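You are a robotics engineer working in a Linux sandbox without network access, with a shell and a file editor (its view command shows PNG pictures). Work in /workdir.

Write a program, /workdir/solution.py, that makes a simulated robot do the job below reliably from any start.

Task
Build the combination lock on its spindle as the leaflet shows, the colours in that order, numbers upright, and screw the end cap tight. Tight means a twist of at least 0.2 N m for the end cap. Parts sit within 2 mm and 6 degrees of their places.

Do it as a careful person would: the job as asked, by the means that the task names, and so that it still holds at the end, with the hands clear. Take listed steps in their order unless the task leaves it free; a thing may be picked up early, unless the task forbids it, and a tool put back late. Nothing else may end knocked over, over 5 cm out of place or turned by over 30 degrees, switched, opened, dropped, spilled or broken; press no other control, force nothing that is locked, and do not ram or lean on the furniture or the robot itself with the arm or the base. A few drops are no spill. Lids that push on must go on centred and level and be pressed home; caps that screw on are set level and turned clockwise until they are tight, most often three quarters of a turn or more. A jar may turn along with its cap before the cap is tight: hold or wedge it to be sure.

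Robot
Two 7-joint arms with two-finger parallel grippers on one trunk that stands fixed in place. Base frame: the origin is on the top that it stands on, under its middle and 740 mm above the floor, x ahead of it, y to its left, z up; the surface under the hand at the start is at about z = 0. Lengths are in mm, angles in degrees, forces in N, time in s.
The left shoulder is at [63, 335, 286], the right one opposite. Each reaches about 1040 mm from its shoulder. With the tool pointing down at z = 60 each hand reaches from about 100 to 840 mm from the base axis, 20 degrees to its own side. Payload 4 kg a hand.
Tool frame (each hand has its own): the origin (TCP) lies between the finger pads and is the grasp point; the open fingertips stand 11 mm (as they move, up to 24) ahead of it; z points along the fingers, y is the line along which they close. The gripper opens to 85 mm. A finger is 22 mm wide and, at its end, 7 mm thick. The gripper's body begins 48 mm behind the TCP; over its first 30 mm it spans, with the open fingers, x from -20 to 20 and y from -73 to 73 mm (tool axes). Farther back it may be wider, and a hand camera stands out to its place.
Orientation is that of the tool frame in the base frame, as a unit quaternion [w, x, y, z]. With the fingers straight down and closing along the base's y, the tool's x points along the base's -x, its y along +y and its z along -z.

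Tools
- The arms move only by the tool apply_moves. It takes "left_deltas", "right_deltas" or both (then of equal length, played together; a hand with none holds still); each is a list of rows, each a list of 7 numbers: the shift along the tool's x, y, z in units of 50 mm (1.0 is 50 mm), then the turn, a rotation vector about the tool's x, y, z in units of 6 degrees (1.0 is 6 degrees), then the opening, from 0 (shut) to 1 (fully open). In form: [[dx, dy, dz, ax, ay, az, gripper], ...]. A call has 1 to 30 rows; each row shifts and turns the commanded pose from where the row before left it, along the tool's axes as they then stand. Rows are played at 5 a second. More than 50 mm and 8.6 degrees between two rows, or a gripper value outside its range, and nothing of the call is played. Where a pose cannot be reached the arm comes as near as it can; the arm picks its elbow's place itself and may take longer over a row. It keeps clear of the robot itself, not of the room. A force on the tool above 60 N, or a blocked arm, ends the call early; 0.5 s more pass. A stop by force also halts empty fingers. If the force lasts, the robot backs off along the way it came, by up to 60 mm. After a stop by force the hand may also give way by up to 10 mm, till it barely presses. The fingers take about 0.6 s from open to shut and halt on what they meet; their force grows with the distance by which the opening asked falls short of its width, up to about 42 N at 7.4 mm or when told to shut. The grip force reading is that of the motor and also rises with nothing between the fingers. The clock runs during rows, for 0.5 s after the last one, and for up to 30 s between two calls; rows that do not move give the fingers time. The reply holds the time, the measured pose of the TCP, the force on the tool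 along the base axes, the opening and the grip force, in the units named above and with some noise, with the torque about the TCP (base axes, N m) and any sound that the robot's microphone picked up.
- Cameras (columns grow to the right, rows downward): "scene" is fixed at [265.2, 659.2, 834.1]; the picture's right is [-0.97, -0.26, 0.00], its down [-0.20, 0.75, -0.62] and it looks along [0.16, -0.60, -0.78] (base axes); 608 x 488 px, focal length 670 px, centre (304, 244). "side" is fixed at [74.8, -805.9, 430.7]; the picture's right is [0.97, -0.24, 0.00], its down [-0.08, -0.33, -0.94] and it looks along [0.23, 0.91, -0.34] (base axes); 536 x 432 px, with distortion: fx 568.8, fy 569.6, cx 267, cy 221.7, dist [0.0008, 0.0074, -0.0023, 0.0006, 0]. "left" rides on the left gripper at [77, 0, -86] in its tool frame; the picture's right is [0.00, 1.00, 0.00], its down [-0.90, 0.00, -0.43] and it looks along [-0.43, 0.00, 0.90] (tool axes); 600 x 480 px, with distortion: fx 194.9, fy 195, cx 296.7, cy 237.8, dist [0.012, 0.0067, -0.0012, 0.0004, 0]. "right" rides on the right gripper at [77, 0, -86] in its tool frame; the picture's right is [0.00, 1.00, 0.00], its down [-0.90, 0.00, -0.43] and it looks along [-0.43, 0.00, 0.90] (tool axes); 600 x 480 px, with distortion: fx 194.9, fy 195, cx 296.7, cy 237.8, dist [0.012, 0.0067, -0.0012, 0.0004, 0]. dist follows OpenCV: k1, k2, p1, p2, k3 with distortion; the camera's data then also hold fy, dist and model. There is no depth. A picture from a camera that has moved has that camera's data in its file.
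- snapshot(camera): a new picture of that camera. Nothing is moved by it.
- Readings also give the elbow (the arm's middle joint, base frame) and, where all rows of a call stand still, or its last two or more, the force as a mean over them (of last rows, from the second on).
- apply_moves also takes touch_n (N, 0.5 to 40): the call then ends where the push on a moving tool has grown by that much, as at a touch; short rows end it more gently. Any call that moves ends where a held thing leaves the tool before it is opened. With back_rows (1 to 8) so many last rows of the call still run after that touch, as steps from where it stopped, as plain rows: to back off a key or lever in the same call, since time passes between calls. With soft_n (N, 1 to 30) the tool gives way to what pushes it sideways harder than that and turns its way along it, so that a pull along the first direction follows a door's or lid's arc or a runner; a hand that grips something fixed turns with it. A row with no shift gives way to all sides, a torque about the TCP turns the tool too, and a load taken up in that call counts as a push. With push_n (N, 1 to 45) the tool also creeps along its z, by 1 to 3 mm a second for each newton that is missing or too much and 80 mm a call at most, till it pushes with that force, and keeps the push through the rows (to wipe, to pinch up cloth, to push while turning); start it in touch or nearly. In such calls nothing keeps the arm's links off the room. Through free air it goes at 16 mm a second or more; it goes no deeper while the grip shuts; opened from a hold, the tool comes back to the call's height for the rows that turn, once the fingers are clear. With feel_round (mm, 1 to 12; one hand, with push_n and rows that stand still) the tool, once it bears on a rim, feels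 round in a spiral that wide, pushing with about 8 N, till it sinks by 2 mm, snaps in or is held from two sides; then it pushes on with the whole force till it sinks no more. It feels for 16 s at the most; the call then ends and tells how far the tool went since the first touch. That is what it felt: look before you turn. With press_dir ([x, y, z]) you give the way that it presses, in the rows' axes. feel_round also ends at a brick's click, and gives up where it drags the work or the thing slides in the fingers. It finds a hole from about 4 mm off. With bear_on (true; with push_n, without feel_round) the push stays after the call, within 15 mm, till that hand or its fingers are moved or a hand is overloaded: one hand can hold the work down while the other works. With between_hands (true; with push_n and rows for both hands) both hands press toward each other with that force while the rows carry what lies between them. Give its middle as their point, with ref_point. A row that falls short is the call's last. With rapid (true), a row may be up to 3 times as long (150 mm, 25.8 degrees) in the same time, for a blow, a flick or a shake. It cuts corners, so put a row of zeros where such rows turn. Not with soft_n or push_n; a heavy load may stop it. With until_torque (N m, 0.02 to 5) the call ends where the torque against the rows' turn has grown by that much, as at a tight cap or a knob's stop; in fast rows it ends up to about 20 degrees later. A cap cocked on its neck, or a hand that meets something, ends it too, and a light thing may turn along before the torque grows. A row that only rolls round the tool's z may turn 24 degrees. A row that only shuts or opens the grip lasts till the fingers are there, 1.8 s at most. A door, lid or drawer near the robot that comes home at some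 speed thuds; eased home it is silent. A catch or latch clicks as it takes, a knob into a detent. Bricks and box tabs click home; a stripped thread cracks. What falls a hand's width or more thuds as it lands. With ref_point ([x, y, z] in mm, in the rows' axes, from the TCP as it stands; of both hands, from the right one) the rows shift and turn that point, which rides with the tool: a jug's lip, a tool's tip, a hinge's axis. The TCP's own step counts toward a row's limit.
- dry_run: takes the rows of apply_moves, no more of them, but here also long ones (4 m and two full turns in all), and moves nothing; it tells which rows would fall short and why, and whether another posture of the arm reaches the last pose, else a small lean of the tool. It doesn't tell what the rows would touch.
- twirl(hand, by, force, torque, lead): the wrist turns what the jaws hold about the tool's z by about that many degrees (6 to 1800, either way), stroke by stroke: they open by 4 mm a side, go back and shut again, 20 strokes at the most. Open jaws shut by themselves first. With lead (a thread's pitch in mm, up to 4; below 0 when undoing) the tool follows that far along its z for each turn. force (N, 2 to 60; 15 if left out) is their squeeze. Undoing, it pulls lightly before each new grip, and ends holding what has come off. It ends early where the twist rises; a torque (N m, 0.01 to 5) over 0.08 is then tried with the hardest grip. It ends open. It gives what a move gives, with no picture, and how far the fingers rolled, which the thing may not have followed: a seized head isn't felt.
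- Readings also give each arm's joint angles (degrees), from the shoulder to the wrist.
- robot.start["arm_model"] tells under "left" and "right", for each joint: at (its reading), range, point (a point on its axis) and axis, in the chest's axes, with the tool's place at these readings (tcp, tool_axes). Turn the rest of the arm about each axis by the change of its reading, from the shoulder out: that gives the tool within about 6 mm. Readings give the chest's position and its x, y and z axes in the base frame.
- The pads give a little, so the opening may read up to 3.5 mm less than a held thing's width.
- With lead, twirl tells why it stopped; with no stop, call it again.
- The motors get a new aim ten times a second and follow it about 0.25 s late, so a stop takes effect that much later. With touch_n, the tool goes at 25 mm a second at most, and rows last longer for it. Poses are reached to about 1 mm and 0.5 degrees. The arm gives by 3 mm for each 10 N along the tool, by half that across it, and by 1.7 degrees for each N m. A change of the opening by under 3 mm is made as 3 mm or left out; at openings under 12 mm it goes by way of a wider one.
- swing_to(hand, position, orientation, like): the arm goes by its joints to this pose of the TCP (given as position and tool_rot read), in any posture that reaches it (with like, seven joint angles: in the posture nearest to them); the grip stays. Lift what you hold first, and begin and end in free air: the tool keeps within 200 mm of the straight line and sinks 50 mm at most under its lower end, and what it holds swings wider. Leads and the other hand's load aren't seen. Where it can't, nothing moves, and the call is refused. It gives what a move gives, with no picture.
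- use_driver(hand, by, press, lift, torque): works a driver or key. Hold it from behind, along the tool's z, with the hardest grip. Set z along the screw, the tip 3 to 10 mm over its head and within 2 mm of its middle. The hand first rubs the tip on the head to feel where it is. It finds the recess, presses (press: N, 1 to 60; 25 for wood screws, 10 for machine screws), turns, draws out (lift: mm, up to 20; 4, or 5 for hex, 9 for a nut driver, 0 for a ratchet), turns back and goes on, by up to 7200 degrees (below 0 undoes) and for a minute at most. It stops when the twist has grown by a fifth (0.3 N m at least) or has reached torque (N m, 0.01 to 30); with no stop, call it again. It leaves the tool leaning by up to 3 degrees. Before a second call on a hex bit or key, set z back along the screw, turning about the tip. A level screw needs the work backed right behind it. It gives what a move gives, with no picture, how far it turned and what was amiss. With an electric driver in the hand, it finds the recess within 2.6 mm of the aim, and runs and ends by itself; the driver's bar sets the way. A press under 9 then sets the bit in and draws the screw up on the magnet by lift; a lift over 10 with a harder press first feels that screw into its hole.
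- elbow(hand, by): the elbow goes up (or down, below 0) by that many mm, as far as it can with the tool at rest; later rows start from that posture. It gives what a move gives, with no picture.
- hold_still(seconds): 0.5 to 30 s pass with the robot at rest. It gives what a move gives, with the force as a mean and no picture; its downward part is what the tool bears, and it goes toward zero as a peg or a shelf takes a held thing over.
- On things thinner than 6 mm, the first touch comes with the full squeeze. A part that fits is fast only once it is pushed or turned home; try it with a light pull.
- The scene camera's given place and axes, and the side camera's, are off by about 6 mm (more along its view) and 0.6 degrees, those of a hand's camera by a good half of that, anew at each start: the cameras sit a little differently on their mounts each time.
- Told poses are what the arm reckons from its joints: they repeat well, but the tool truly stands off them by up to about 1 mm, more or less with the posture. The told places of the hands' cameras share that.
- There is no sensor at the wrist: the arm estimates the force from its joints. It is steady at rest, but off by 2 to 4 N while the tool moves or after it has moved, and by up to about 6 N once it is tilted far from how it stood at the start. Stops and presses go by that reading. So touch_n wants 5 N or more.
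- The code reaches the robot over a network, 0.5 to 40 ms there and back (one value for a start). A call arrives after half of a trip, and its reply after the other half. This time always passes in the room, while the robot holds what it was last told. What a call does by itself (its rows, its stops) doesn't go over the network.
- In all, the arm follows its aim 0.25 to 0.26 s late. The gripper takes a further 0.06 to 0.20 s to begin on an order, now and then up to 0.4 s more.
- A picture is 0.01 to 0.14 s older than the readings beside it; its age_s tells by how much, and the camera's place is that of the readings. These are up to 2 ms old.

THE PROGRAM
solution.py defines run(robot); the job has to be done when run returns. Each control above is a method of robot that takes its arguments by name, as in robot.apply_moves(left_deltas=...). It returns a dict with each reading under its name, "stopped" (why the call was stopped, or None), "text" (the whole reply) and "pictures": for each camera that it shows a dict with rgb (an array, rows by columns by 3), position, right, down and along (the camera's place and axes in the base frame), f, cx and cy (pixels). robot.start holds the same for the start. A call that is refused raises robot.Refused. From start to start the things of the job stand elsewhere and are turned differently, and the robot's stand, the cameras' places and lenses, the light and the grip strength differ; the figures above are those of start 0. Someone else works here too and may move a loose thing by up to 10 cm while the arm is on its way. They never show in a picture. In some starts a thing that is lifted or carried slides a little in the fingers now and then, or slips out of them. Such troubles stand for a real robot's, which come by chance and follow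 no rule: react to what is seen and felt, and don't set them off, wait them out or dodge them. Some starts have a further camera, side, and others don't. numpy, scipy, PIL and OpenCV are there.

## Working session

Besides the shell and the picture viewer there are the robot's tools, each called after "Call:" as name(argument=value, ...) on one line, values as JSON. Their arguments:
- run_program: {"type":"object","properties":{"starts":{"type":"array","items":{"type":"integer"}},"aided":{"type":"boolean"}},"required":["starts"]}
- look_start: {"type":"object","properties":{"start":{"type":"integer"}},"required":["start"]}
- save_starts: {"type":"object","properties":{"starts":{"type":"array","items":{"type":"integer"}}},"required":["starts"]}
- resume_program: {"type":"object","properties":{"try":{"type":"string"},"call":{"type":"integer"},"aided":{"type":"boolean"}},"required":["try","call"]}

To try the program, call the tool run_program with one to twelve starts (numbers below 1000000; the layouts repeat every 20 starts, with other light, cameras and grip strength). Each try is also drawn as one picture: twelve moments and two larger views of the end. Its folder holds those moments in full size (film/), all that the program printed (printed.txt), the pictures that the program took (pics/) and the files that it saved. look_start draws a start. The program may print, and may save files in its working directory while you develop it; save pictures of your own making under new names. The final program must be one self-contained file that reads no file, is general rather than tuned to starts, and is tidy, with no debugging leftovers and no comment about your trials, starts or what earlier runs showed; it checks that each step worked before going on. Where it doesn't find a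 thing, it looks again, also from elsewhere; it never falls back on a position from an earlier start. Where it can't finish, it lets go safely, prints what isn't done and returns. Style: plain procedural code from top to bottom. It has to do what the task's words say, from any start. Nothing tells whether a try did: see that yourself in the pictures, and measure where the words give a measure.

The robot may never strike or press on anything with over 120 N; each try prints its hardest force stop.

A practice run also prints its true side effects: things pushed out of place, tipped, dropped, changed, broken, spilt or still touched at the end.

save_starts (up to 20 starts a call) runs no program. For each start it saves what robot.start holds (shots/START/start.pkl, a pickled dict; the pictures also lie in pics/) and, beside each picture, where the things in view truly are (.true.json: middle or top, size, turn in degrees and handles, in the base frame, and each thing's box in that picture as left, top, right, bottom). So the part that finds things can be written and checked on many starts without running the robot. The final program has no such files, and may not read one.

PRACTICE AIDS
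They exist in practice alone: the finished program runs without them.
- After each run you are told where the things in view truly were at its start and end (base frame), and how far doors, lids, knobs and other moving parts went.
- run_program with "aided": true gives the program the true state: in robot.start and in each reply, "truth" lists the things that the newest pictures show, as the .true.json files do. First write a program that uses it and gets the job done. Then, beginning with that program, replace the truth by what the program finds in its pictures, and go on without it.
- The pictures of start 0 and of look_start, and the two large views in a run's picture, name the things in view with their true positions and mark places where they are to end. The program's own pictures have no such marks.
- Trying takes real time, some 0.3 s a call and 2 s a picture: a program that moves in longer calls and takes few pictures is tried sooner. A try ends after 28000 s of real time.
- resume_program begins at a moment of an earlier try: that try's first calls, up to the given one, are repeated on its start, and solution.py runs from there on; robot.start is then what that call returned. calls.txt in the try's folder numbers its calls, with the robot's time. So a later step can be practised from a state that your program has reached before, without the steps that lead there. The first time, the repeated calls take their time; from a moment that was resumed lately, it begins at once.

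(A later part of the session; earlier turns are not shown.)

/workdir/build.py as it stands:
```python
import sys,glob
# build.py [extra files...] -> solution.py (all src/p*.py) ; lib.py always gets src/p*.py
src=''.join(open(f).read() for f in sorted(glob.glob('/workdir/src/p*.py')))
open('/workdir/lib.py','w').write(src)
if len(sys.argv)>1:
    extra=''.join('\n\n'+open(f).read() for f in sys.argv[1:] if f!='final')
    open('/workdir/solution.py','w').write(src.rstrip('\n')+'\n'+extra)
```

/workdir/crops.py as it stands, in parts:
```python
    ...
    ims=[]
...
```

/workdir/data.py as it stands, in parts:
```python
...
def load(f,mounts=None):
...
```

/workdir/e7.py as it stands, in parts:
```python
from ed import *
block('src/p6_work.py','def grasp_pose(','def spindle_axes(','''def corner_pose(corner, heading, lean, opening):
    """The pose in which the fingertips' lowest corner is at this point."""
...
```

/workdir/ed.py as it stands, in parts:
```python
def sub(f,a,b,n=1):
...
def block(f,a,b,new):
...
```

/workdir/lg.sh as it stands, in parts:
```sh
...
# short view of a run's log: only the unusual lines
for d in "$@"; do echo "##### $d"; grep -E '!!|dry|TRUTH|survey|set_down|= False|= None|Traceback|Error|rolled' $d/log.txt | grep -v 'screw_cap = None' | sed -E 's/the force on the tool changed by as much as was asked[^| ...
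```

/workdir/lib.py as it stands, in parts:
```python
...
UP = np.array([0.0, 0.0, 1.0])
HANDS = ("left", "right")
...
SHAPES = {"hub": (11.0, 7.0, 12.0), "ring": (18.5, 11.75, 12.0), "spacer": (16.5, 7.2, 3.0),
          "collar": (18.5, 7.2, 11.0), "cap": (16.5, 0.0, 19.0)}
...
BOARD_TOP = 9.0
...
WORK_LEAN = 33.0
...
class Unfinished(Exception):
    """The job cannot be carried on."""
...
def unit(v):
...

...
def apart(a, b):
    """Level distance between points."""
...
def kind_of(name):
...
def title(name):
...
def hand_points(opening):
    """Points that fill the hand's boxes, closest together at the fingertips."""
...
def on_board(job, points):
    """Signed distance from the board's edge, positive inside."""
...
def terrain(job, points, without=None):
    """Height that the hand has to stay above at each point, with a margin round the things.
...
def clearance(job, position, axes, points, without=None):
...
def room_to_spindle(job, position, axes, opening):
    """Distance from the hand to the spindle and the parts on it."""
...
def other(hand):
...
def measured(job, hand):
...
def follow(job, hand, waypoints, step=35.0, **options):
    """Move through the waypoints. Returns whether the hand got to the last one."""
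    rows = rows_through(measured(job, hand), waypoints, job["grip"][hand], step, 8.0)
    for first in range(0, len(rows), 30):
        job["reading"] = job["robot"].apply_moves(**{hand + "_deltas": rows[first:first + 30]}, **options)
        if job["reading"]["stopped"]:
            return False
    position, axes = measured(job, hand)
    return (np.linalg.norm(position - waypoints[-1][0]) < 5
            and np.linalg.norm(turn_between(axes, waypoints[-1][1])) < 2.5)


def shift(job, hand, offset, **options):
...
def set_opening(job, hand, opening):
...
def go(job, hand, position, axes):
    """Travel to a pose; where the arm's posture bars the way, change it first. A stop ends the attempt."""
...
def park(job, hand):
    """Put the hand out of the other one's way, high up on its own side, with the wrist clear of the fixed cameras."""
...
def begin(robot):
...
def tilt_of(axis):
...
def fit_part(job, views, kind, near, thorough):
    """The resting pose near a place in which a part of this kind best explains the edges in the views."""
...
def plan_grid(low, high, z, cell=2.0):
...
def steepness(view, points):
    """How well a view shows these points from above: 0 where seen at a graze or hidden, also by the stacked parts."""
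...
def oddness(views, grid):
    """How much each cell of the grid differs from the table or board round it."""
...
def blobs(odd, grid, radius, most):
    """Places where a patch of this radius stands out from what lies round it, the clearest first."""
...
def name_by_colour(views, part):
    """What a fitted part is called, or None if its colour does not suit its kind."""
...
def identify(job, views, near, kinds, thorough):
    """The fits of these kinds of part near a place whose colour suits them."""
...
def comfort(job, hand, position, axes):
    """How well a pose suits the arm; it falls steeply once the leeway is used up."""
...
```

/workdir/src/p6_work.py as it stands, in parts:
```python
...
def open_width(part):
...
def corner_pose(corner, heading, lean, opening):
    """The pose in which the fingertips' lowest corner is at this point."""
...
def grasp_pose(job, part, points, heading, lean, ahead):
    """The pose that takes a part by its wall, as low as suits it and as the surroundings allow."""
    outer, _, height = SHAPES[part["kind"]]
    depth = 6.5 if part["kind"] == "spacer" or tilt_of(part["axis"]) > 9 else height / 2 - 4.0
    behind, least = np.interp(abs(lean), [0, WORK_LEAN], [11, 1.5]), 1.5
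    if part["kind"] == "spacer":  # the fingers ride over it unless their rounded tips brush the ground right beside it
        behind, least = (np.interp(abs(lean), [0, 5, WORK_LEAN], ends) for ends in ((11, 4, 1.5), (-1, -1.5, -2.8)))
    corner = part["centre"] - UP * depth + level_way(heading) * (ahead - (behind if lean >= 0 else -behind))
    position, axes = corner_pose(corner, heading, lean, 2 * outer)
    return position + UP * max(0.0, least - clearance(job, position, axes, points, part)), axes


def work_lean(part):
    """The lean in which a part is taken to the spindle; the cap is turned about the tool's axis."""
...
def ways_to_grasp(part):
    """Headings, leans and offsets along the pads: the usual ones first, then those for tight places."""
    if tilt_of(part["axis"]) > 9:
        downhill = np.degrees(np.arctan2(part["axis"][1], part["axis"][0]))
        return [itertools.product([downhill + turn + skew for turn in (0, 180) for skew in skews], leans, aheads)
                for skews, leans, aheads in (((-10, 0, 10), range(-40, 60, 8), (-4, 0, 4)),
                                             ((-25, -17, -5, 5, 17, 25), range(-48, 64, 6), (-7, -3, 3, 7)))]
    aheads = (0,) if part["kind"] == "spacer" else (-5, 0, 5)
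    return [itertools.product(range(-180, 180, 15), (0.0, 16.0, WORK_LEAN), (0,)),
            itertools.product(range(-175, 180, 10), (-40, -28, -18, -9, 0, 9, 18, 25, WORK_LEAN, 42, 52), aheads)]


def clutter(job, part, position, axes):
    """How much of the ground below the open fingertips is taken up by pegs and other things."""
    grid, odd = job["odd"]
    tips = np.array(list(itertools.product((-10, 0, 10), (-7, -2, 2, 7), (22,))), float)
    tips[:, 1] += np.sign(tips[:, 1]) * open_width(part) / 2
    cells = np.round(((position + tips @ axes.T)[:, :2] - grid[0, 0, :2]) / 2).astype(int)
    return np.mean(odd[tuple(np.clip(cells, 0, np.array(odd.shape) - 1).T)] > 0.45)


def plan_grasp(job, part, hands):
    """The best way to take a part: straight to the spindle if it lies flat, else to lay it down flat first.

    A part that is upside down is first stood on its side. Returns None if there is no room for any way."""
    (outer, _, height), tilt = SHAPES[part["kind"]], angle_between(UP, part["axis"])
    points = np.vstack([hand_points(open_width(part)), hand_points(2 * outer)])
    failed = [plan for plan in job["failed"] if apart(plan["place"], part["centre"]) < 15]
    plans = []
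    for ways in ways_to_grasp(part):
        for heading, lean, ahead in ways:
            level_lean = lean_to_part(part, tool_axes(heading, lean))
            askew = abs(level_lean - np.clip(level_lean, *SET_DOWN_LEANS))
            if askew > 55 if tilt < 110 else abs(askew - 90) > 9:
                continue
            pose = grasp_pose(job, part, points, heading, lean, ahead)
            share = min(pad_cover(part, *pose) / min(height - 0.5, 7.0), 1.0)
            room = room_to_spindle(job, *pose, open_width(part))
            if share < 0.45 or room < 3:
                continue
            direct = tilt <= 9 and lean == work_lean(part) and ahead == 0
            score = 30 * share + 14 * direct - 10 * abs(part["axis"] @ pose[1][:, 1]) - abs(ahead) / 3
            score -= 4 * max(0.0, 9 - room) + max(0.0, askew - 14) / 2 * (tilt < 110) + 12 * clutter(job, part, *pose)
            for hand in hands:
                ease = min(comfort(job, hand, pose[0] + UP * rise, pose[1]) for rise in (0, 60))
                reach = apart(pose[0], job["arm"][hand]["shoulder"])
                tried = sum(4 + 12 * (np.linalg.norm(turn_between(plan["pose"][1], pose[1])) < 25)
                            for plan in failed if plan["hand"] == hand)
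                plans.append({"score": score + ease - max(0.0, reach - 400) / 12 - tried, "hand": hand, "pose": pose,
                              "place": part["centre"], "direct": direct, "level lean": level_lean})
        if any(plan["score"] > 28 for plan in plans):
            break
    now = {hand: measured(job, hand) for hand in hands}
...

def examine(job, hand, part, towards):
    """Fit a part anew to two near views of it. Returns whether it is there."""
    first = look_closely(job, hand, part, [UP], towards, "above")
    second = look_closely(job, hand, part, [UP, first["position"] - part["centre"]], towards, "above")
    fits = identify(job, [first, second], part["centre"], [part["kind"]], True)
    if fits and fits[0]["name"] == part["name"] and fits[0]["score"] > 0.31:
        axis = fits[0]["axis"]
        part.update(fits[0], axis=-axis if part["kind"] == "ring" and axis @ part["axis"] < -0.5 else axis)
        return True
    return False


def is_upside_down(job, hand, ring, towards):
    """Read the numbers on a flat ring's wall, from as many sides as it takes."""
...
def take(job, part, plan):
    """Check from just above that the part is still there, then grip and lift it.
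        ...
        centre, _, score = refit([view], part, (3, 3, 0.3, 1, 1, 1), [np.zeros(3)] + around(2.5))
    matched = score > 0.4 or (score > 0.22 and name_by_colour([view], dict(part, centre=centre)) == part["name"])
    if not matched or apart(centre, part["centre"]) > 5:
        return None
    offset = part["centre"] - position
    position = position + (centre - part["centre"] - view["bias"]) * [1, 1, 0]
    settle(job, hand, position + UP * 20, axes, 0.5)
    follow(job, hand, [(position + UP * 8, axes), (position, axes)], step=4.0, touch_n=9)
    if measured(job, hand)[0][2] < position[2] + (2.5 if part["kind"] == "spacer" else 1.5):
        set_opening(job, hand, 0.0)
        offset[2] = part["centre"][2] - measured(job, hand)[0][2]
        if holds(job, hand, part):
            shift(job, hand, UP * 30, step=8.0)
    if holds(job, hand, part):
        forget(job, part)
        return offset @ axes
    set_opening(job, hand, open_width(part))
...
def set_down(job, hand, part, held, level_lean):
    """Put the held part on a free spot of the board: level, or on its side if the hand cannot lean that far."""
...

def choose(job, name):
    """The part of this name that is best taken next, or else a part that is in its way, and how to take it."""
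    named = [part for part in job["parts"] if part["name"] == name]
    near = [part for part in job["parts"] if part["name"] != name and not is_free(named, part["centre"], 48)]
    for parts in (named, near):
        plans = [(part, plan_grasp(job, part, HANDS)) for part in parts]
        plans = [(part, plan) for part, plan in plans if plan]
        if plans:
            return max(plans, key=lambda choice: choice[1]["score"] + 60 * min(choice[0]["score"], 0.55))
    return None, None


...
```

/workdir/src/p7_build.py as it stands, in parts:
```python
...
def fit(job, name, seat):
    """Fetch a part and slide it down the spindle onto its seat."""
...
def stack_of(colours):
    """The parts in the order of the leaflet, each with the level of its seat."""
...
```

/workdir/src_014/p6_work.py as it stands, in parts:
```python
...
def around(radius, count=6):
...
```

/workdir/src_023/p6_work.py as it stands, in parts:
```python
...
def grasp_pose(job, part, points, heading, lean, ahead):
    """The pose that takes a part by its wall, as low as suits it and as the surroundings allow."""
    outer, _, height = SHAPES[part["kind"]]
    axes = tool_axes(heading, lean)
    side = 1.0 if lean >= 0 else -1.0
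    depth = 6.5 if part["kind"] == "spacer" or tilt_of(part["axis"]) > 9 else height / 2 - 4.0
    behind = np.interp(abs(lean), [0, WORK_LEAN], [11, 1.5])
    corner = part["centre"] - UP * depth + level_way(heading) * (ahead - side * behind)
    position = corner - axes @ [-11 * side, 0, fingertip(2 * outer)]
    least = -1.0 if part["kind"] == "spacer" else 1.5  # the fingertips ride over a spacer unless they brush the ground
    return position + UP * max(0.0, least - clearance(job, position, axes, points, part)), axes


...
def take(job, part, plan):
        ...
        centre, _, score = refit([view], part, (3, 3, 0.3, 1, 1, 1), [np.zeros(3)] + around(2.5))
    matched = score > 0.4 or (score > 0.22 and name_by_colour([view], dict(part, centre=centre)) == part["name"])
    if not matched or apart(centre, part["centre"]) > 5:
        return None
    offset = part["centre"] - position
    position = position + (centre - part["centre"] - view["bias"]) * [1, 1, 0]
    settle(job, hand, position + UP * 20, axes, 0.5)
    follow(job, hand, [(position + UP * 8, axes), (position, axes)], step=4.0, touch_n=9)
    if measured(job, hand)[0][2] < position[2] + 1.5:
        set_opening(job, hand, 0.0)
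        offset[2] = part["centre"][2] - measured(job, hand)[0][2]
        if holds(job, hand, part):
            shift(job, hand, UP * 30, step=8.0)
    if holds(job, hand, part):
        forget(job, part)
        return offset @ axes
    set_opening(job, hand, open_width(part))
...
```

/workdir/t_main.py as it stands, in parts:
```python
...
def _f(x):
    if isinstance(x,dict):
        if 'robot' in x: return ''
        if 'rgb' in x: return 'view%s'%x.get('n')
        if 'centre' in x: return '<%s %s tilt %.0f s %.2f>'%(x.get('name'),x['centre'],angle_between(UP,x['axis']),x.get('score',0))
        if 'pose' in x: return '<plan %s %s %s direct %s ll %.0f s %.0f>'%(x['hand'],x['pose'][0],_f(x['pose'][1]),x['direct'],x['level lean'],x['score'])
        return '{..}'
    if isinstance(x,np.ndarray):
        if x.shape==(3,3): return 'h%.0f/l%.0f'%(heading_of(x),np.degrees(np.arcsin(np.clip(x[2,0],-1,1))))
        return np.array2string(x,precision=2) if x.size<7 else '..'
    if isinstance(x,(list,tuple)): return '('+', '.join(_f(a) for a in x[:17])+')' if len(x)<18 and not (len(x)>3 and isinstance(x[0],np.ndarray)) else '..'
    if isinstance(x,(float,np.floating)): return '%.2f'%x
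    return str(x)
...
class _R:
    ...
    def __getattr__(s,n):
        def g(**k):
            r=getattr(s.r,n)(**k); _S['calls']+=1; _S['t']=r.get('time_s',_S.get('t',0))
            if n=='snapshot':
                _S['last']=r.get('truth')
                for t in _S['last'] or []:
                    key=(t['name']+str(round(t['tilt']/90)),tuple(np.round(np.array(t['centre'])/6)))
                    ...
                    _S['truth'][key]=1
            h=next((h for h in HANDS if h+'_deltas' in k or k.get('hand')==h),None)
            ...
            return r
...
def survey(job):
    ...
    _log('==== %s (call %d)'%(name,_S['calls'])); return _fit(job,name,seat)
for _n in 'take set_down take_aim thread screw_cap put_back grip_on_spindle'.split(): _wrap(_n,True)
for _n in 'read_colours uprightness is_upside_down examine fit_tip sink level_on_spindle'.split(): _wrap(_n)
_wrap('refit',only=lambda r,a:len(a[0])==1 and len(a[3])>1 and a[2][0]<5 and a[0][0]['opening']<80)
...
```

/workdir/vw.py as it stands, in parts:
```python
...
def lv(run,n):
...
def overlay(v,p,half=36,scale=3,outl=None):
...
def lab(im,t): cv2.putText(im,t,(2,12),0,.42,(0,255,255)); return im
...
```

Call:
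run_program(starts=[22], aided=true)

```text
start 22: the program ran to its end; ended at 365 s after 319 calls; force stops 0; side effects: none; picture: runs/024_start22/film.png
truly, at the start (base frame, mm): code hub middle [204.0, -63.0, 12.0], turned -23.0 degrees; blue number ring middle [278.0, -380.0, 15.0], turned -115.0 degrees; spacer ring middle [395.0, 159.0, 19.0], turned -90.0 degrees; code hub middle [359.0, 217.0, 15.0], turned 171.0 degrees; yellow number ring middle [340.0, -341.0, 15.0], turned 108.0 degrees; spacer ring middle [395.0, 91.0, 19.0], turned -90.0 degrees; code hub middle [218.0, 189.0, 15.0], turned 0.0 degrees; red number ring middle [260.0, 52.0, 15.0], turned -170.0 degrees; spacer ring middle [395.0, 23.0, 19.0], turned -90.0 degrees; code hub middle [310.0, 61.0, 15.0], turned -170.0 degrees; green number ring middle [226.0, -169.0, 15.0], turned 83.0 degrees; spacer ring middle [395.0, -45.0, 19.0], turned -90.0 degrees; code hub middle [484.0, 160.0, 11.0], turned 56.0 degrees; orange number ring middle [198.0, -287.0, 11.0], turned 51.0 degrees; reset collar middle [426.0, -292.0, 15.0], turned -19.0 degrees; end cap middle [467.0, 12.0, 19.0], turned 167.0 degrees
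truly, at the end (base frame, mm): code hub middle [243.0, -2.0, 15.0], turned -43.0 degrees; blue number ring middle [278.0, -380.0, 15.0], turned -115.0 degrees; spacer ring middle [342.0, 47.0, 11.0], turned -74.0 degrees; code hub middle [359.0, 217.0, 15.0], turned 171.0 degrees; yellow number ring middle [340.0, -341.0, 15.0], turned 108.0 degrees; spacer ring middle [395.0, 91.0, 19.0], turned -90.0 degrees; code hub middle [218.0, 189.0, 15.0], turned 0.0 degrees; red number ring middle [260.0, 52.0, 15.0], turned -170.0 degrees; spacer ring middle [395.0, 23.0, 19.0], turned -90.0 degrees; code hub middle [310.0, 61.0, 15.0], turned -170.0 degrees; green number ring middle [226.0, -169.0, 15.0], turned 83.0 degrees; spacer ring middle [395.0, -45.0, 19.0], turned -90.0 degrees; code hub middle [484.0, 160.0, 11.0], turned 56.0 degrees; orange number ring middle [198.0, -287.0, 11.0], turned 51.0 degrees; reset collar middle [426.0, -292.0, 15.0], turned -19.0 degrees; end cap middle [467.0, 12.0, 19.0], turned 167.0 degrees
lean 33 plan z 31.7 cover 3.0 held None None
lean -9 plan z 32.1 cover 3.0 held None None
lean -40 plan z 31.1 cover 3.0 held [ 9.   0.  23.2] z 33.9
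The spacer slipped out of the fingers.
lean 16 plan z 32.9 cover 9.1 held [-3.7 -0.  21.9] z 33.7
lean -18 plan z 39.4 cover 5.8 held [ 4.8  0.  23.8] z 39.1
lean 52 plan z 36.6 cover 5.8 held [-8.4 -0.  24.1] z 36.5
lean -28 plan z 39.5 cover 6.2 held [ 7.7  0.  24.2] z 40.0
lean 9 plan z 38.6 cover 6.2 held [-2.3 -0.  22.9] z 38.0
lean 33 plan z 39.3 cover 6.7 held [-8.4 -0.  22.9] z 38.8
lean 42 plan z 38.3 cover 6.2 held [-8.7 -0.  23.9] z 38.6
sim 364.8 cpu 70 pics 41 calls 319
```

```bash
cd /workdir && F='s/stopped in row [0-9]+ \((left|right) hand\): //; s/apply_moves //; s/the force on the tool changed by as much as was asked[^|]*/touch /; s/ +/ /g; s/\(3, 3, 0.30, 1, 1, 1\) \.\.//; s/\) (<[^>]*>) +=/) =/; s/> take <[^>]*>/> take/'; grep -E 'TRUTH|identify|> take |!!|< take|set_down' runs/024_start22/log.txt | sed -E "$F" | cut -c1-150 | sed -n 4,22p
```

```text
 92.3 < take = [-6. -0. 18.37]
 92.3 > set_down left <spacer [396. 160.5 18.3] tilt 0 s 0.73> [-6. -0. 18.37] 33.00
 99.4 !! call 63 left: touch | [341. -9.3 34.6] F [2.4, 0.0, 0.0] open 32.8 
 101.8 < set_down = None
 106.2 TRUTH new spacer ring [340.0, -14.0, 11.0] tilt 0
 108.0 identify (view12, view13) [338.56 -13.71 10.5 ] (spacer) True = (<spacer [340.3 -13.1 10.7] tilt 0 s 0.76>)
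 108.0 > take <plan left [345.1 -11.8 31.7] h-165/l33 direct True ll 0 s 52>
 117.2 !! call 83 left: the held thing left the tool; the commanded pose is now the measu | [345.1 -11.9 47.6] F [0.6, 1.7, -0.4] open 0.0 
 119.5 < take = None
 124.3 identify (view15, view16) [340.34 -13.09 10.68] (spacer) True = (<spacer [338.2 -9.2 10.8] tilt 0 s 0.79>)
 124.3 > take <plan left [341.8 -9.2 32.1] h-180/l-9 direct True ll 0 s 52>
 134.9 < take = None
 140.4 identify (view18, view19) [338.18 -9.17 10.83] (spacer) True = (<spacer [339.6 -6.6 10.3] tilt 0 s 0.73>)
 140.4 > take <plan left [343.6 -13.6 31.1] h-60/l-40 direct True ll 0 s 53>
 155.1 < take = [ 8.97 0. 23.23]
 155.1 > set_down left <spacer [339.6 -6.6 10.3] tilt 0 s 0.73> [ 8.97 0. 23.23] -40
 156.9 !! call 123 left: the held thing left the tool; the commanded pose is now the measu | [341. 113.7 62.2] F [0.1, 1.8, -0.3] open 0.0 
 162.3 < set_down = None
 169.3 TRUTH new spacer ring [342.0, 47.0, 11.0] tilt 0
```

```bash
cd /workdir && cat > e8.py <<'EOF'
from ed import *
sub('src/p6_work.py','''    behind, least = np.interp(abs(lean), [0, WORK_LEAN], [11, 1.5]), 1.5
    if part["kind"] == "spacer":  # the fingers ride over it unless their rounded tips brush the ground right beside it
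        behind, least = (np.interp(abs(lean), [0, 5, WORK_LEAN], ends) for ends in ((11, 4, 1.5), (-1, -1.5, -2.8)))
''','''    behind = np.interp(abs(lean), [0, WORK_LEAN], [11, 1.5])
    least = -1.0 if part["kind"] == "spacer" else 1.5  # the fingertips ride over a spacer unless they brush the ground
''')
sub('src/p6_work.py','''    aheads = (0,) if part["kind"] == "spacer" else (-5, 0, 5)
    return [itertools.product(range(-180, 180, 15), (0.0, 16.0, WORK_LEAN), (0,)),
            itertools.product(range(-175, 180, 10), (-40, -28, -18, -9, 0, 9, 18, 25, WORK_LEAN, 42, 52), aheads)]
''','''    if part["kind"] == "spacer" and not work_lean(part):  # off its stand, only level fingertips get a hold on it
        return [itertools.product(range(-180, 180, 5), (0.0,), (0,))]
    return [itertools.product(range(-180, 180, 15), (0.0, 16.0, WORK_LEAN), (0,)),
            itertools.product(range(-175, 180, 10), (-40, -28, -18, -9, 0, 9, 18, 25, WORK_LEAN, 42, 52), (-5, 0, 5))]
''')
sub('src/p6_work.py','position[2] + (2.5 if part["kind"] == "spacer" else 1.5):','position[2] + 1.5:')
block('src/p6_work.py','def clutter(','def plan_grasp(','''def clutter(job, points):
    """How much of the ground below these points is taken up by pegs and other things."""
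    grid, odd = job["odd"]
    cells = np.round((points[:, :2] - grid[0, 0, :2]) / 2).astype(int)
    return np.mean(odd[tuple(np.clip(cells, 0, np.array(odd.shape) - 1).T)] > 0.45)


''')
sub('src/p6_work.py','''    failed = [plan for plan in job["failed"] if apart(plan["place"], part["centre"]) < 15]
    plans = []
''','''    tips = np.array([(x, side * (open_width(part) / 2 + y), 22) for x in (-10, 0, 10) for y in (2, 7)
                     for side in (-1, 1)])
    failed = [plan for plan in job["failed"] if apart(plan["place"], part["centre"]) < 15]
    plans = []
''')
sub('src/p6_work.py','''            score -= 4 * max(0.0, 9 - room) + max(0.0, askew - 14) / 2 * (tilt < 110) + 12 * clutter(job, part, *pose)
''','''            score -= 4 * max(0.0, 9 - room) + max(0.0, askew - 14) / 2 * (tilt < 110)
            score -= 12 * clutter(job, pose[0] + tips @ pose[1].T)
''')
sub('src/p6_work.py','''def examine(''','''def plan_drag(job, part, hands):
    """The best way to set the shut fingertips on a part that cannot be gripped where it lies, or None."""
    outer, _, height = SHAPES[part["kind"]]
    middle = part["centre"] + UP * abs(part["axis"][2]) * height / 2
    outward, points, plans = unit((middle - job["tip"]) * [1, 1, 0]), hand_points(0.0), []
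    for heading, lean, share in itertools.product(range(-180, 180, 15), (-40, -28, 28, 42), (0.0, 0.7)):
        pose = corner_pose(middle + outward * share * outer, heading, lean, 0.0)
        room = min(room_to_spindle(job, *pose, 0.0) / 3 - 1, clearance(job, *pose, points, part))
        if room > 0:
            plans += [{"score": comfort(job, hand, *pose) + 2 * min(room, 2.5) - 6 * share - 12, "hand": hand,
                       "pose": pose, "place": part["centre"], "drag": True} for hand in hands]
    return max(plans, default=None,
               key=lambda plan: plan["score"] - apart(middle, job["arm"][plan["hand"]]["shoulder"]) / 50)


def examine(''')
block('src/p6_work.py','def choose(',None,'''def way_out(job, part):
    """The shift that takes a part from a tight place over open ground and away from the lock."""
    ways, costs = around(45.0, 16), []
    for way in ways:
        path = part["centre"] + np.array([way * share + side for share in (0.6, 0.8, 1.0) for side in around(14.0)])
        end = part["centre"] + way
        costs.append(clutter(job, path) + 2 * np.mean(terrain(job, path, part) > BOARD_TOP)
                     + max(0.0, 95 - apart(end, job["tip"])) / 50 + 0.3 * (on_board(job, end) < 20))
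    return ways[np.argmin(costs)]


def drag(job, part, plan):
    """Press the shut fingertips lightly on a part and draw it out into the open."""
    hand, (position, axes) = plan["hand"], plan["pose"]
    set_opening(job, hand, 0.0)
    if go(job, hand, position + UP * 25, axes):
        follow(job, hand, [(position - UP * 8, axes)], step=2.0, touch_n=5)
        position = measured(job, hand)[0] - UP * 2
        follow(job, hand, [(position, axes), (position + way_out(job, part), axes)], step=4.0, touch_n=20)
        part["centre"] = part["centre"] + (measured(job, hand)[0] - position) * [1, 1, 0]
        shift(job, hand, UP * 30, step=8.0)
    set_opening(job, hand, open_width(part))


def plan_for(job, part, hands):
    """A grasp of the part; where there is no room for one, or three have failed, a drag into the open."""
    return (part.get("attempts") != 3 and plan_grasp(job, part, hands)) or plan_drag(job, part, hands)


def choose(job, name):
    """The part of this name that is best taken next, and the plan for it."""
    plans = [(part, plan_for(job, part, HANDS)) for part in job["parts"] if part["name"] == name]
    return max([(part, plan) for part, plan in plans if plan], default=(None, None),
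               key=lambda choice: choice[1]["score"] + 60 * min(choice[0]["score"], 0.55))


def fetch(job, name):
    """Get a part of this name into a hand, level and ready for the spindle.

    Returns the hand, the part and its centre in the tool's axes."""
    last_sweep = job["sweeps"] + 8
    for _ in range(24):
        if job["sweeps"] > last_sweep:
            break
        part, plan = choose(job, name)
        if part is None:
            if not any(known["name"] == name for known in job["parts"]):
                job["refuted"] = job["refuted"][1:]
            survey(job)
            continue
        hand = plan["hand"]
        park(job, other(hand))
        set_opening(job, hand, open_width(part))
        if part.get("attempts", 0) > 5 or not examine(job, hand, part, plan["pose"]):
            print(f"The {title(name)} is not to be had where it was seen; looking again.")
            job["refuted"].append(part)
            survey(job)
            continue
        best = plan_for(job, part, [hand])
        part["attempts"] = part.get("attempts", 0) + 1
        if best is None or best["score"] < min(plan["score"] - 15, 10):
            job["failed"].append(best or plan)
        elif "drag" in best:
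            print(f"The {title(name)} cannot be gripped where it lies; drawing it into the open.")
            drag(job, part, best)
        elif best["direct"] and part["kind"] == "ring" and is_upside_down(job, hand, part, best["pose"]):
            part["axis"] = -UP
        else:
            held = take(job, part, best)
            if held is None:
                print(f"The {title(name)} was not picked up; trying again.")
                job["failed"].append(best)
            elif best["direct"]:
                return hand, part, held
            else:
                set_down(job, hand, part, held, best["level lean"])
    raise Unfinished(f"the {title(name)} could not be found or picked up")


''')
sub('t_main.py',"x['direct'],x['level lean'],x['score'])","x.get('direct','DRAG'),x.get('level lean',0),x['score'])")
sub('t_main.py',"'take set_down take_aim","'drag take set_down take_aim")
sub('t_main.py',"'read_colours uprightness","'way_out read_colours uprightness")
EOF
python3 e8.py; sed -i 's/^$//' src/p6_work.py; cat > t_resume.py <<'EOF'
# practice only: carry on from a resumed moment; _DONE steps are on the spindle already
def _exp(robot):
    if 'arm_model' not in robot.start or 'scene' not in robot.start.get('pictures',{}):
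        s=pickle.load(open('/workdir/shots/1/start.pkl','rb')) if False else None
        print('start keys',[k for k in robot.start if not k.startswith(('left','right'))],list(robot.start.get('pictures',{})))
        robot.start=dict(robot.start,pictures={'scene':{'position':[0,0,2000]}})
    job=begin(robot); steps=stack_of(['blue','yellow','red','green','orange'])
    job["to fit"]=[name for name,_ in steps[_DONE:]]+["cap"]
    survey(job)
    name,seat=steps[_DONE-1]; job["stack top"],job["top kind"]=seat+12,kind_of(name)
    name,seat=steps[_DONE]
    try: fit(job,name,seat)
    except Unfinished as e: print(e)
_run=_exp
EOF
echo '_DONE=11' > t_n.py; python3 build.py t_main.py t_resume.py t_n.py; python3 lint.py | grep -v '^unused _\|long'; grep -E '====|survey' runs/023_start41/log.txt | tail -12 | head -5;  grep -E '====|survey' runs/023_start31/log.txt | grep -A2 collar; tail -c 300 src/p6_work.py | cat -A | tail -4; head -c 100 src/p7_build.py
```

```text
line_outline unused {'eye'}
unused functools
_exp unused {'s'}
undefined []
1554.1   survey (call 1206)
1682.0 ==== green (call 1296)
1725.1 ==== spacer (call 1332)
1756.7 survey (call 1355)
1837.0 survey (call 1400)
2496.6 ==== collar (call 1913)
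2536.7   survey (call 1950)
2574.5 survey (call 1989)
                set_down(job, hand, part, held, best["level lean"])$
    raise Unfinished(f"the {title(name)} could not be found or picked up")$
$
$
# ---------------------------------------------------------------- building the lock

def fit_tip(jo
```

Call:
resume_program(try="023_start36", call=1256, aided=true)

```text
start 36: the program ran to its end; ended at 2311 s after 406 calls; force stops 0; side effects: none; picture: runs/025_start36/film.png
truly, at the start (base frame, mm): code hub middle [239.0, -199.0, 15.0], turned -164.0 degrees; blue number ring middle [327.0, -317.0, 15.0], turned -90.0 degrees; spacer ring middle [395.0, 110.0, 19.0], turned -90.0 degrees; code hub middle [302.0, -37.0, 15.0], turned -16.0 degrees; yellow number ring middle [372.0, -401.0, 15.0], turned -121.0 degrees; spacer ring middle [395.0, 42.0, 19.0], turned -90.0 degrees; code hub middle [450.0, 98.0, 15.0], turned 152.0 degrees; red number ring middle [255.0, -245.0, 15.0], turned -90.0 degrees; spacer ring middle [395.0, -26.0, 19.0], turned -90.0 degrees; code hub middle [211.0, 66.0, 15.0], turned 161.0 degrees; green number ring middle [202.0, -121.0, 12.0], turned -177.0 degrees; spacer ring middle [395.0, -94.0, 19.0], turned -90.0 degrees; code hub middle [217.0, 142.0, 15.0], turned 137.0 degrees; orange number ring middle [205.0, -380.0, 13.0], turned -6.0 degrees; reset collar middle [445.0, -165.0, 15.0], turned 142.0 degrees; end cap middle [342.0, -119.0, 19.0], turned 49.0 degrees
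truly, at the end (base frame, mm): code hub middle [239.0, -199.0, 15.0], turned -164.0 degrees; blue number ring middle [284.0, -132.0, 49.0], turned -48.0 degrees; spacer ring middle [285.0, -131.0, 72.0], turned -61.0 degrees; code hub middle [285.0, -131.0, 49.0], turned -11.0 degrees; yellow number ring middle [285.0, -131.0, 64.0], turned -66.0 degrees; spacer ring middle [284.0, -131.0, 57.0], turned -171.0 degrees; code hub middle [284.0, -130.0, 80.0], turned 62.0 degrees; red number ring middle [284.0, -131.0, 80.0], turned 44.0 degrees; spacer ring middle [312.0, -173.0, 23.0], turned 39.0 degrees; code hub middle [285.0, -131.0, 65.0], turned -130.0 degrees; green number ring middle [284.0, -130.0, 96.0], turned -149.0 degrees; spacer ring middle [284.0, -131.0, 88.0], turned -88.0 degrees; code hub middle [285.0, -131.0, 96.0], turned -78.0 degrees; orange number ring middle [205.0, -380.0, 13.0], turned -6.0 degrees; reset collar middle [445.0, -166.0, 15.0], turned 142.0 degrees; end cap middle [342.0, -120.0, 19.0], turned 49.0 degrees
start keys ['stopped', 'text', 'time_s', 'chest position', 'chest axes', 'taken', 'truth', 'pictures', 'arm_model'] ['right']
The spacer is not to be had where it was seen; looking again.
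the spacer could not be found or picked up
sim 2310.7 cpu 1738 pics 82 calls 406
```

```bash
cd /workdir; grep -vE 'mounts|dry|travel' runs/025_start36/log.txt | sed -E 's/ +/ /g' | cut -c1-330 | head -16
```

```text
 0.0 survey (call 0)
1687.9 <orange [ 205.3 -381. 13.1] tilt 26 s 0.81> <cap [ 342.9 -121.1 19. ] tilt 0 s 0.62> <collar [ 442.3 -164.7 14.5] tilt 0 s 0.54> <spacer [ 498.9 -501.9 9.5] tilt 0 s 0.43>
1687.9 ==== spacer (call 37)
1743.4 identify (view9, view10) [ 498.94 -501.85 9.53] (spacer) True = ()
1743.4 examine right <spacer [ 498.9 -501.9 9.5] tilt 0 s 0.43> ([ 498.54 -500.35 37.39], h-75/l28) = False
1743.4 survey (call 58)
1786.4 <orange [ 205.5 -380.9 13.3] tilt 26 s 0.81> <collar [ 445.5 -166.5 15.2] tilt 0 s 0.72> <hub [ 240.2 -199.9 14.9] tilt 0 s 0.64> <cap [ 342.9 -121.2 18.8] tilt 0 s 0.59>
1786.4 survey (call 102)
1852.7 <orange [ 205.4 -380.5 14. ] tilt 25 s 0.79> <hub [ 240. -200.1 15.2] tilt 0 s 0.68> <cap [ 342.9 -121.2 18.9] tilt 0 s 0.63> <collar [ 445.7 -166.7 15. ] tilt 0 s 0.59>
1852.7 survey (call 140)
1917.0 <orange [ 205.2 -380.8 13.3] tilt 25 s 0.81> <hub [ 240. -200. 14.9] tilt 0 s 0.66> <cap [ 342.7 -121.2 19.2] tilt 0 s 0.61> <collar [ 442.3 -164.8 14.5] tilt 0 s 0.53>
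1917.0 survey (call 178)
1981.9 <orange [ 205.4 -380.2 14.1] tilt 26 s 0.80> <hub [ 239.9 -199.9 15. ] tilt 0 s 0.65> <cap [ 342.7 -121.2 18.9] tilt 0 s 0.59> <collar [ 444.9 -166.1 15.2] tilt 0 s 0.54>
1981.9 survey (call 215)
2050.4 <orange [ 205.3 -381.1 13.3] tilt 26 s 0.80> <hub [ 240.1 -200.2 14.9] tilt 0 s 0.67> <cap [ 342.8 -121.5 18.8] tilt 0 s 0.62> <collar [ 445.5 -166.8 15. ] tilt 0 s 0.59>
2050.4 survey (call 253)
```

```bash
cd /workdir && python3 build.py && cat > an63.py <<'EOF'
from vw import *
import lib
run='025_start36'; c=np.array([312,-173,23.])
ims=[]
for first in (1,11,19,27):
    vs=[]
    for n in range(first,first+8):
        v=lv(run,n); v['stack']=np.append(v['job']['tip'][:2],101.5); vs.append(v)
    job=dict(vs[0]['job'],arm={})
    use=[v for v in vs if steepness(v,c)]
    middle, half = job["board"]["middle"], job["board"]["half"]
    G=plan_grid(middle - half - [150, 130], middle + half + [70, 130], BOARD_TOP + 6)
    odd=oddness(vs,G)*(terrain(dict(job,parts=[],**{'stack top':101.5}),G)<60)
    B=np.vstack([blobs(odd,G,r,40) for r in (12.,19.)]); d=apart(B,c); near=B[np.argmin(d)]
    f=[fit_part(job,use,'spacer',p,True) for p in (c,near)]
    print(first,len(use),'blob %.0f mm rank %d'%(d.min(),np.argmin(d)),[(np.round(x['centre']),round(tilt_of(x['axis'])),round(x['score'],2),name_by_colour(use,x)) for x in f],[round(abs(unit(v['position']-c)@f[0]['axis']),2) for v in use])
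    if first<12: ims+=[lab(overlay(v,f[0],26,3),str(v['n'])) for v in vs]
grid(ims,8)
EOF
python3 an63.py | sed 's/np.float64//g; s/array//g'
```

```text
Traceback (most recent call last):
  File "/workdir/an63.py", line 8, in <module>
    v=lv(run,n); v['stack']=np.append(v['job']['tip'][:2],101.5); vs.append(v)
                                      ~~~~~~~~~~~~~~~^^^^
TypeError: 'NoneType' object is not subscriptable
```

View /workdir/v/a.png

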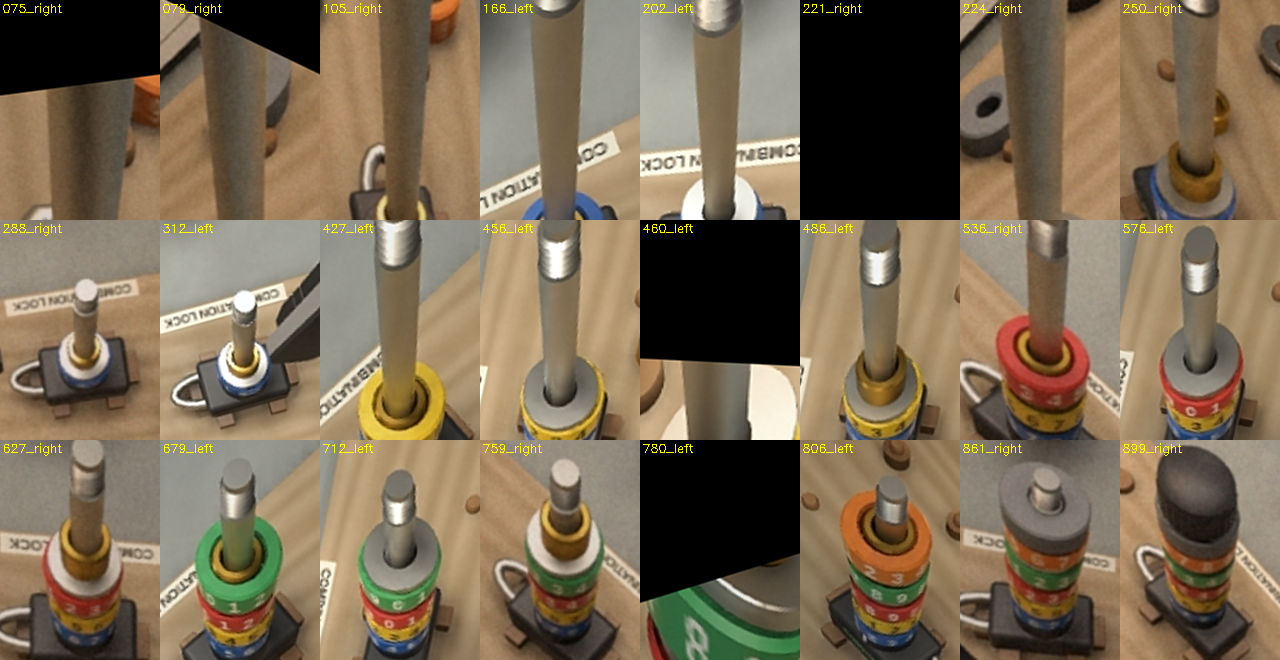

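```bash
cd /workdir && sed -i "s/v=lv(run,n); v\['stack'\]/v=lv(run,n); v['job']['tip']=np.array([285,-130.5,138.5]); v['stack']/" an63.py && python3 an63.py | sed 's/np.float64//g; s/array//g'
```

```text
1 4 blob 21 mm rank 48 [(([ 310., -170.,   10.]), 0, (0.37), None), (([ 287., -167.,   18.]), 0, (0.4), 'spacer')] [(1.0), (0.89), (0.78), (0.98)]
11 4 blob 5 mm rank 18 [(([ 312., -174.,   22.]), 49, (0.42), 'spacer'), (([ 312., -174.,   23.]), 48, (0.37), 'spacer')] [(0.59), (0.27), (0.51), (0.7)]
19 4 blob 23 mm rank 48 [(([ 310., -170.,   10.]), 0, (0.37), None), (([ 283., -179.,   18.]), 0, (0.41), None)] [(0.74), (0.97), (1.0), (0.92)]
27 4 blob 21 mm rank 48 [(([ 311., -172.,   19.]), 41, (0.38), 'spacer'), (([ 289., -172.,   19.]), 0, (0.4), 'spacer')] [(0.73), (0.48), (0.29), (0.87)]
```

View /workdir/v/a.png

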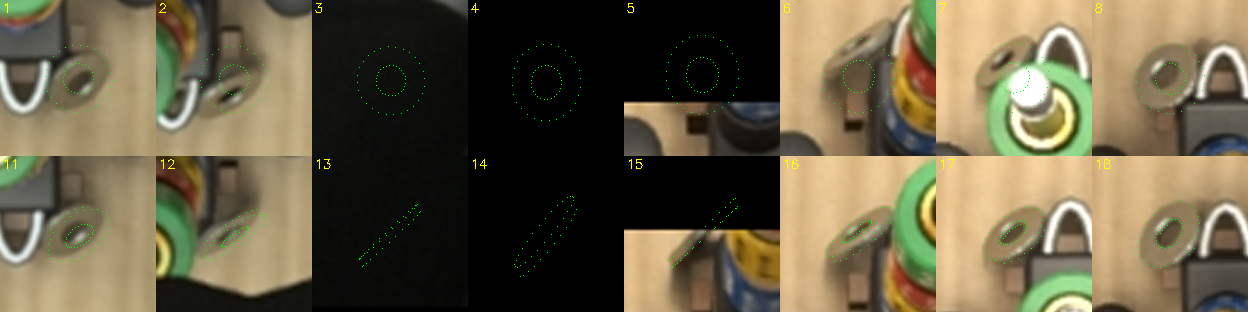

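```bash
cd /workdir && cat > t_resume.py <<'EOF'
# practice only: carry on from a resumed moment; _DONE steps are on the spindle already
def _exp(robot):
    robot.start=dict(robot.start,pictures={'scene':{'position':[0,0,2000]}})
    job=begin(robot); steps=stack_of(['blue','yellow','red','green','orange'])
    job["to fit"]=["cap"]
    survey(job)
    job["to fit"]=[name for name,_ in steps[_DONE:]]+["cap"]
    name,seat=steps[_DONE-1]; job["stack top"],job["top kind"]=seat+12,kind_of(name)
    job["parts"].append(_PART); job["first parts"].append(dict(_PART))
    name,seat=steps[_DONE]
    try: fit(job,name,seat)
    except Unfinished as e: print(e)
_run=_exp
EOF
echo '_DONE=11; _PART=dict(kind="spacer",name="spacer",centre=np.array([312,-173,23.]),axis=unit(np.array([.51,-.58,.63])),score=.44)' > t_n.py; python3 build.py t_main.py t_resume.py t_n.py
cat > lg3.sh <<'EOF'
#!/bin/bash
F='s/stopped in row [0-9]+ \((left|right) hand\): //; s/apply_moves //; s/the force on the tool changed by as much as was asked[^|]*/touch /; s/ +/ /g; s/> (take|drag) <[^>]*>/> \1/; s/(way_out) <[^>]*>/\1/; s/identify.*True =/identify/'
grep -E 'TRUTH|identify|> take |> drag|way_out|!!|< take |> set_down|survey|< thread|level_on|Error' $1/log.txt | sed -E "$F" | cut -c1-130
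EOF
chmod +x lg3.sh
```

```text
(no output)
```

Call:
resume_program(try="023_start36", call=1256, aided=true)

```text
start 36: the program crashed; ended at 1660 s after 6 calls; force stops 0; side effects: none; picture: runs/026_start36/film.png
truly, at the start (base frame, mm): code hub middle [239.0, -199.0, 15.0], turned -164.0 degrees; blue number ring middle [327.0, -317.0, 15.0], turned -90.0 degrees; spacer ring middle [395.0, 110.0, 19.0], turned -90.0 degrees; code hub middle [302.0, -37.0, 15.0], turned -16.0 degrees; yellow number ring middle [372.0, -401.0, 15.0], turned -121.0 degrees; spacer ring middle [395.0, 42.0, 19.0], turned -90.0 degrees; code hub middle [450.0, 98.0, 15.0], turned 152.0 degrees; red number ring middle [255.0, -245.0, 15.0], turned -90.0 degrees; spacer ring middle [395.0, -26.0, 19.0], turned -90.0 degrees; code hub middle [211.0, 66.0, 15.0], turned 161.0 degrees; green number ring middle [202.0, -121.0, 12.0], turned -177.0 degrees; spacer ring middle [395.0, -94.0, 19.0], turned -90.0 degrees; code hub middle [217.0, 142.0, 15.0], turned 137.0 degrees; orange number ring middle [205.0, -380.0, 13.0], turned -6.0 degrees; reset collar middle [445.0, -165.0, 15.0], turned 142.0 degrees; end cap middle [342.0, -119.0, 19.0], turned 49.0 degrees
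truly, at the end (base frame, mm): code hub middle [239.0, -199.0, 15.0], turned -164.0 degrees; blue number ring middle [284.0, -132.0, 49.0], turned -48.0 degrees; yellow number ring middle [285.0, -131.0, 64.0], turned -66.0 degrees; red number ring middle [284.0, -131.0, 80.0], turned 44.0 degrees; spacer ring middle [312.0, -173.0, 23.0], turned 39.0 degrees; green number ring middle [284.0, -130.0, 96.0], turned -149.0 degrees; code hub middle [285.0, -131.0, 96.0], turned -78.0 degrees; orange number ring middle [205.0, -380.0, 13.0], turned -6.0 degrees; reset collar middle [445.0, -166.0, 15.0], turned 142.0 degrees; end cap middle [342.0, -120.0, 19.0], turned 49.0 degrees; lock head middle [285.0, -145.0, 73.0], turned -90.0 degrees; combination lock kit board middle [340.0, -130.0, 11.0], turned -90.0 degrees; combination lock leaflet middle [598.0, -143.0, 133.0], turned -88.0 degrees; green crew t-shirt middle [344.0, 409.0, 57.0], its own corners (two of the hem, then the upper outer ends) [[252.0, 445.0, 6.0], [291.0, 415.0, 5.0], [237.0, 320.0, 14.0], [255.0, 380.0, 5.0]], the middle of its top edge [382.0, 404.0, 101.0], 11% lying open; shirt basket middle [340.0, 410.0, 23.0], turned 90.0 degrees
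Traceback (most recent call last):
  File "solution.py", line 1695, in run
    try: _run(_R(robot))
         ~~~~^^^^^^^^^^^
  File "solution.py", line 1705, in _exp
    survey(job)
    ~~~~~~^^^^^
  File "solution.py", line 1681, in survey
    _log('survey (call %d)'%_S['calls']); _survey(job); _log('  mounts %s %s tip %s'%(_f(list(job['mount'].values())),_f(list(job['mount score'].values())),job.get('tip'))); _log('  '+' '.join(_f(p) for p in job['parts']))
                                          ~~~~~~~^^^^^
  File "solution.py", line 1019, in survey
    shots = sweep(job, job["sweeps"])
  File "solution.py", line 1013, in sweep
    shots[hand].append(shoot(job, hand))
                       ~~~~~^^^^^^^^^^^
  File "solution.py", line 1674, in shoot
    s=_shoot(job,hand); _S['n']+=1; s[0]['n']=_S['n']; s[0]['truth']=_S.get('last'); return s
  File "solution.py", line 985, in shoot
    picture = job["robot"].snapshot(camera=hand)["pictures"][hand]
              ~~~~~~~~~~~~~~~~~~~~~^^^^^^^^^^^^^
  File "solution.py", line 1662, in g
    key=(t['name']+str(round(t['tilt']/90)),tuple(np.round(np.array(t['centre'])/6)))
                             ~^^^^^^^^
KeyError: 'tilt'
```

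```bash
cd /workdir && ./lg3.sh runs/026_start36 | head -40
```

```text
 0.0 survey (call 0)
 survey(job)
 File "solution.py", line 1681, in survey
 _log('survey (call %d)'%_S['calls']); _survey(job); _log(' mounts %s %s tip %s'%(_f(list(job['mount'].values())),_f(list(job['mou
 File "solution.py", line 1019, in survey
KeyError: 'tilt'
```

```bash
cd /workdir && sed -i "s/for t in _S\['last'\] or \[\]:/for t in [t for t in _S['last'] or [] if 'tilt' in t and 'centre' in t]:/" t_main.py && python3 build.py t_main.py t_resume.py t_n.py
```

```text
(no output)
```

Call:
resume_program(try="023_start36", call=1256, aided=true)

```text
start 36: the program ran to its end; ended at 2306 s after 417 calls; force stops 0; side effects: none; picture: runs/027_start36/film.png
truly, at the start (base frame, mm): code hub middle [239.0, -199.0, 15.0], turned -164.0 degrees; blue number ring middle [327.0, -317.0, 15.0], turned -90.0 degrees; spacer ring middle [395.0, 110.0, 19.0], turned -90.0 degrees; code hub middle [302.0, -37.0, 15.0], turned -16.0 degrees; yellow number ring middle [372.0, -401.0, 15.0], turned -121.0 degrees; spacer ring middle [395.0, 42.0, 19.0], turned -90.0 degrees; code hub middle [450.0, 98.0, 15.0], turned 152.0 degrees; red number ring middle [255.0, -245.0, 15.0], turned -90.0 degrees; spacer ring middle [395.0, -26.0, 19.0], turned -90.0 degrees; code hub middle [211.0, 66.0, 15.0], turned 161.0 degrees; green number ring middle [202.0, -121.0, 12.0], turned -177.0 degrees; spacer ring middle [395.0, -94.0, 19.0], turned -90.0 degrees; code hub middle [217.0, 142.0, 15.0], turned 137.0 degrees; orange number ring middle [205.0, -380.0, 13.0], turned -6.0 degrees; reset collar middle [445.0, -165.0, 15.0], turned 142.0 degrees; end cap middle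 [342.0, -119.0, 19.0], turned 49.0 degrees
truly, at the end (base frame, mm): code hub middle [239.0, -199.0, 15.0], turned -164.0 degrees; blue number ring middle [284.0, -132.0, 49.0], turned -50.0 degrees; yellow number ring middle [285.0, -131.0, 64.0], turned -68.0 degrees; red number ring middle [285.0, -130.0, 80.0], turned 42.0 degrees; spacer ring middle [312.0, -180.0, 26.0], turned -22.0 degrees; green number ring middle [285.0, -130.0, 96.0], turned -151.0 degrees; code hub middle [285.0, -131.0, 96.0], turned -79.0 degrees; orange number ring middle [205.0, -380.0, 13.0], turned -6.0 degrees; reset collar middle [445.0, -165.0, 15.0], turned 142.0 degrees; end cap middle [342.0, -120.0, 19.0], turned 49.0 degrees; lock head middle [285.0, -144.0, 73.0], turned -91.0 degrees; combination lock kit board middle [340.0, -130.0, 11.0], turned -90.0 degrees; combination lock leaflet middle [598.0, -143.0, 133.0], turned -88.0 degrees; folded green t-shirt middle [374.0, -644.0, 29.0], turned -89.0 degrees; folded green t-shirt middle [391.0, -639.0, 9.0], turned -91.0 degrees
The spacer was not picked up; trying again.
The spacer is not to be had where it was seen; looking again.
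the spacer could not be found or picked up
sim 2306.2 cpu 2336 pics 85 calls 417
```

```bash
cd /workdir && ./lg3.sh runs/027_start36 | head -40
```

```text
 0.0 survey (call 0)
1720.6 identify (<spacer [ 311.5 -172.9 23.1] tilt 51 s 0.41>)
1720.6 > take <plan right [ 324.8 -178.6 40.4] h-23/l-48 direct False ll -0 s 31>
1733.6 < take = None
1744.0 identify ()
1744.0 survey (call 76)
1782.1 survey (call 115)
1850.1 survey (call 154)
1915.6 survey (call 193)
1980.5 survey (call 230)
2049.3 survey (call 268)
2113.0 survey (call 305)
2174.9 survey (call 342)
2242.0 survey (call 380)
```

```bash
cd /workdir && cat > e9.py <<'EOF'
from ed import *
block('src/p6_work.py','def plan_for(','def choose(','''def plan_for(job, part, hands):
    """A grasp of the part, or a drag where there is no room for one, three have failed or a spacer leans steeply."""
    awkward = part.get("attempts") == 3 or (part["kind"] == "spacer" and tilt_of(part["axis"]) > 33)
    first, second = (plan_drag, plan_grasp) if awkward else (plan_grasp, plan_drag)
    return first(job, part, hands) or second(job, part, hands)


''')
sub('t_resume.py','''    name,seat=steps[_DONE]
''','''    name,seat=steps[_DONE]
    sv=survey
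    def capped(job):
        if job["sweeps"]>2: raise Unfinished('capped')
        sv(job)
    globals()['survey']=capped
''')
EOF
python3 e9.py && python3 build.py t_main.py t_resume.py t_n.py
```

```text
(no output)
```

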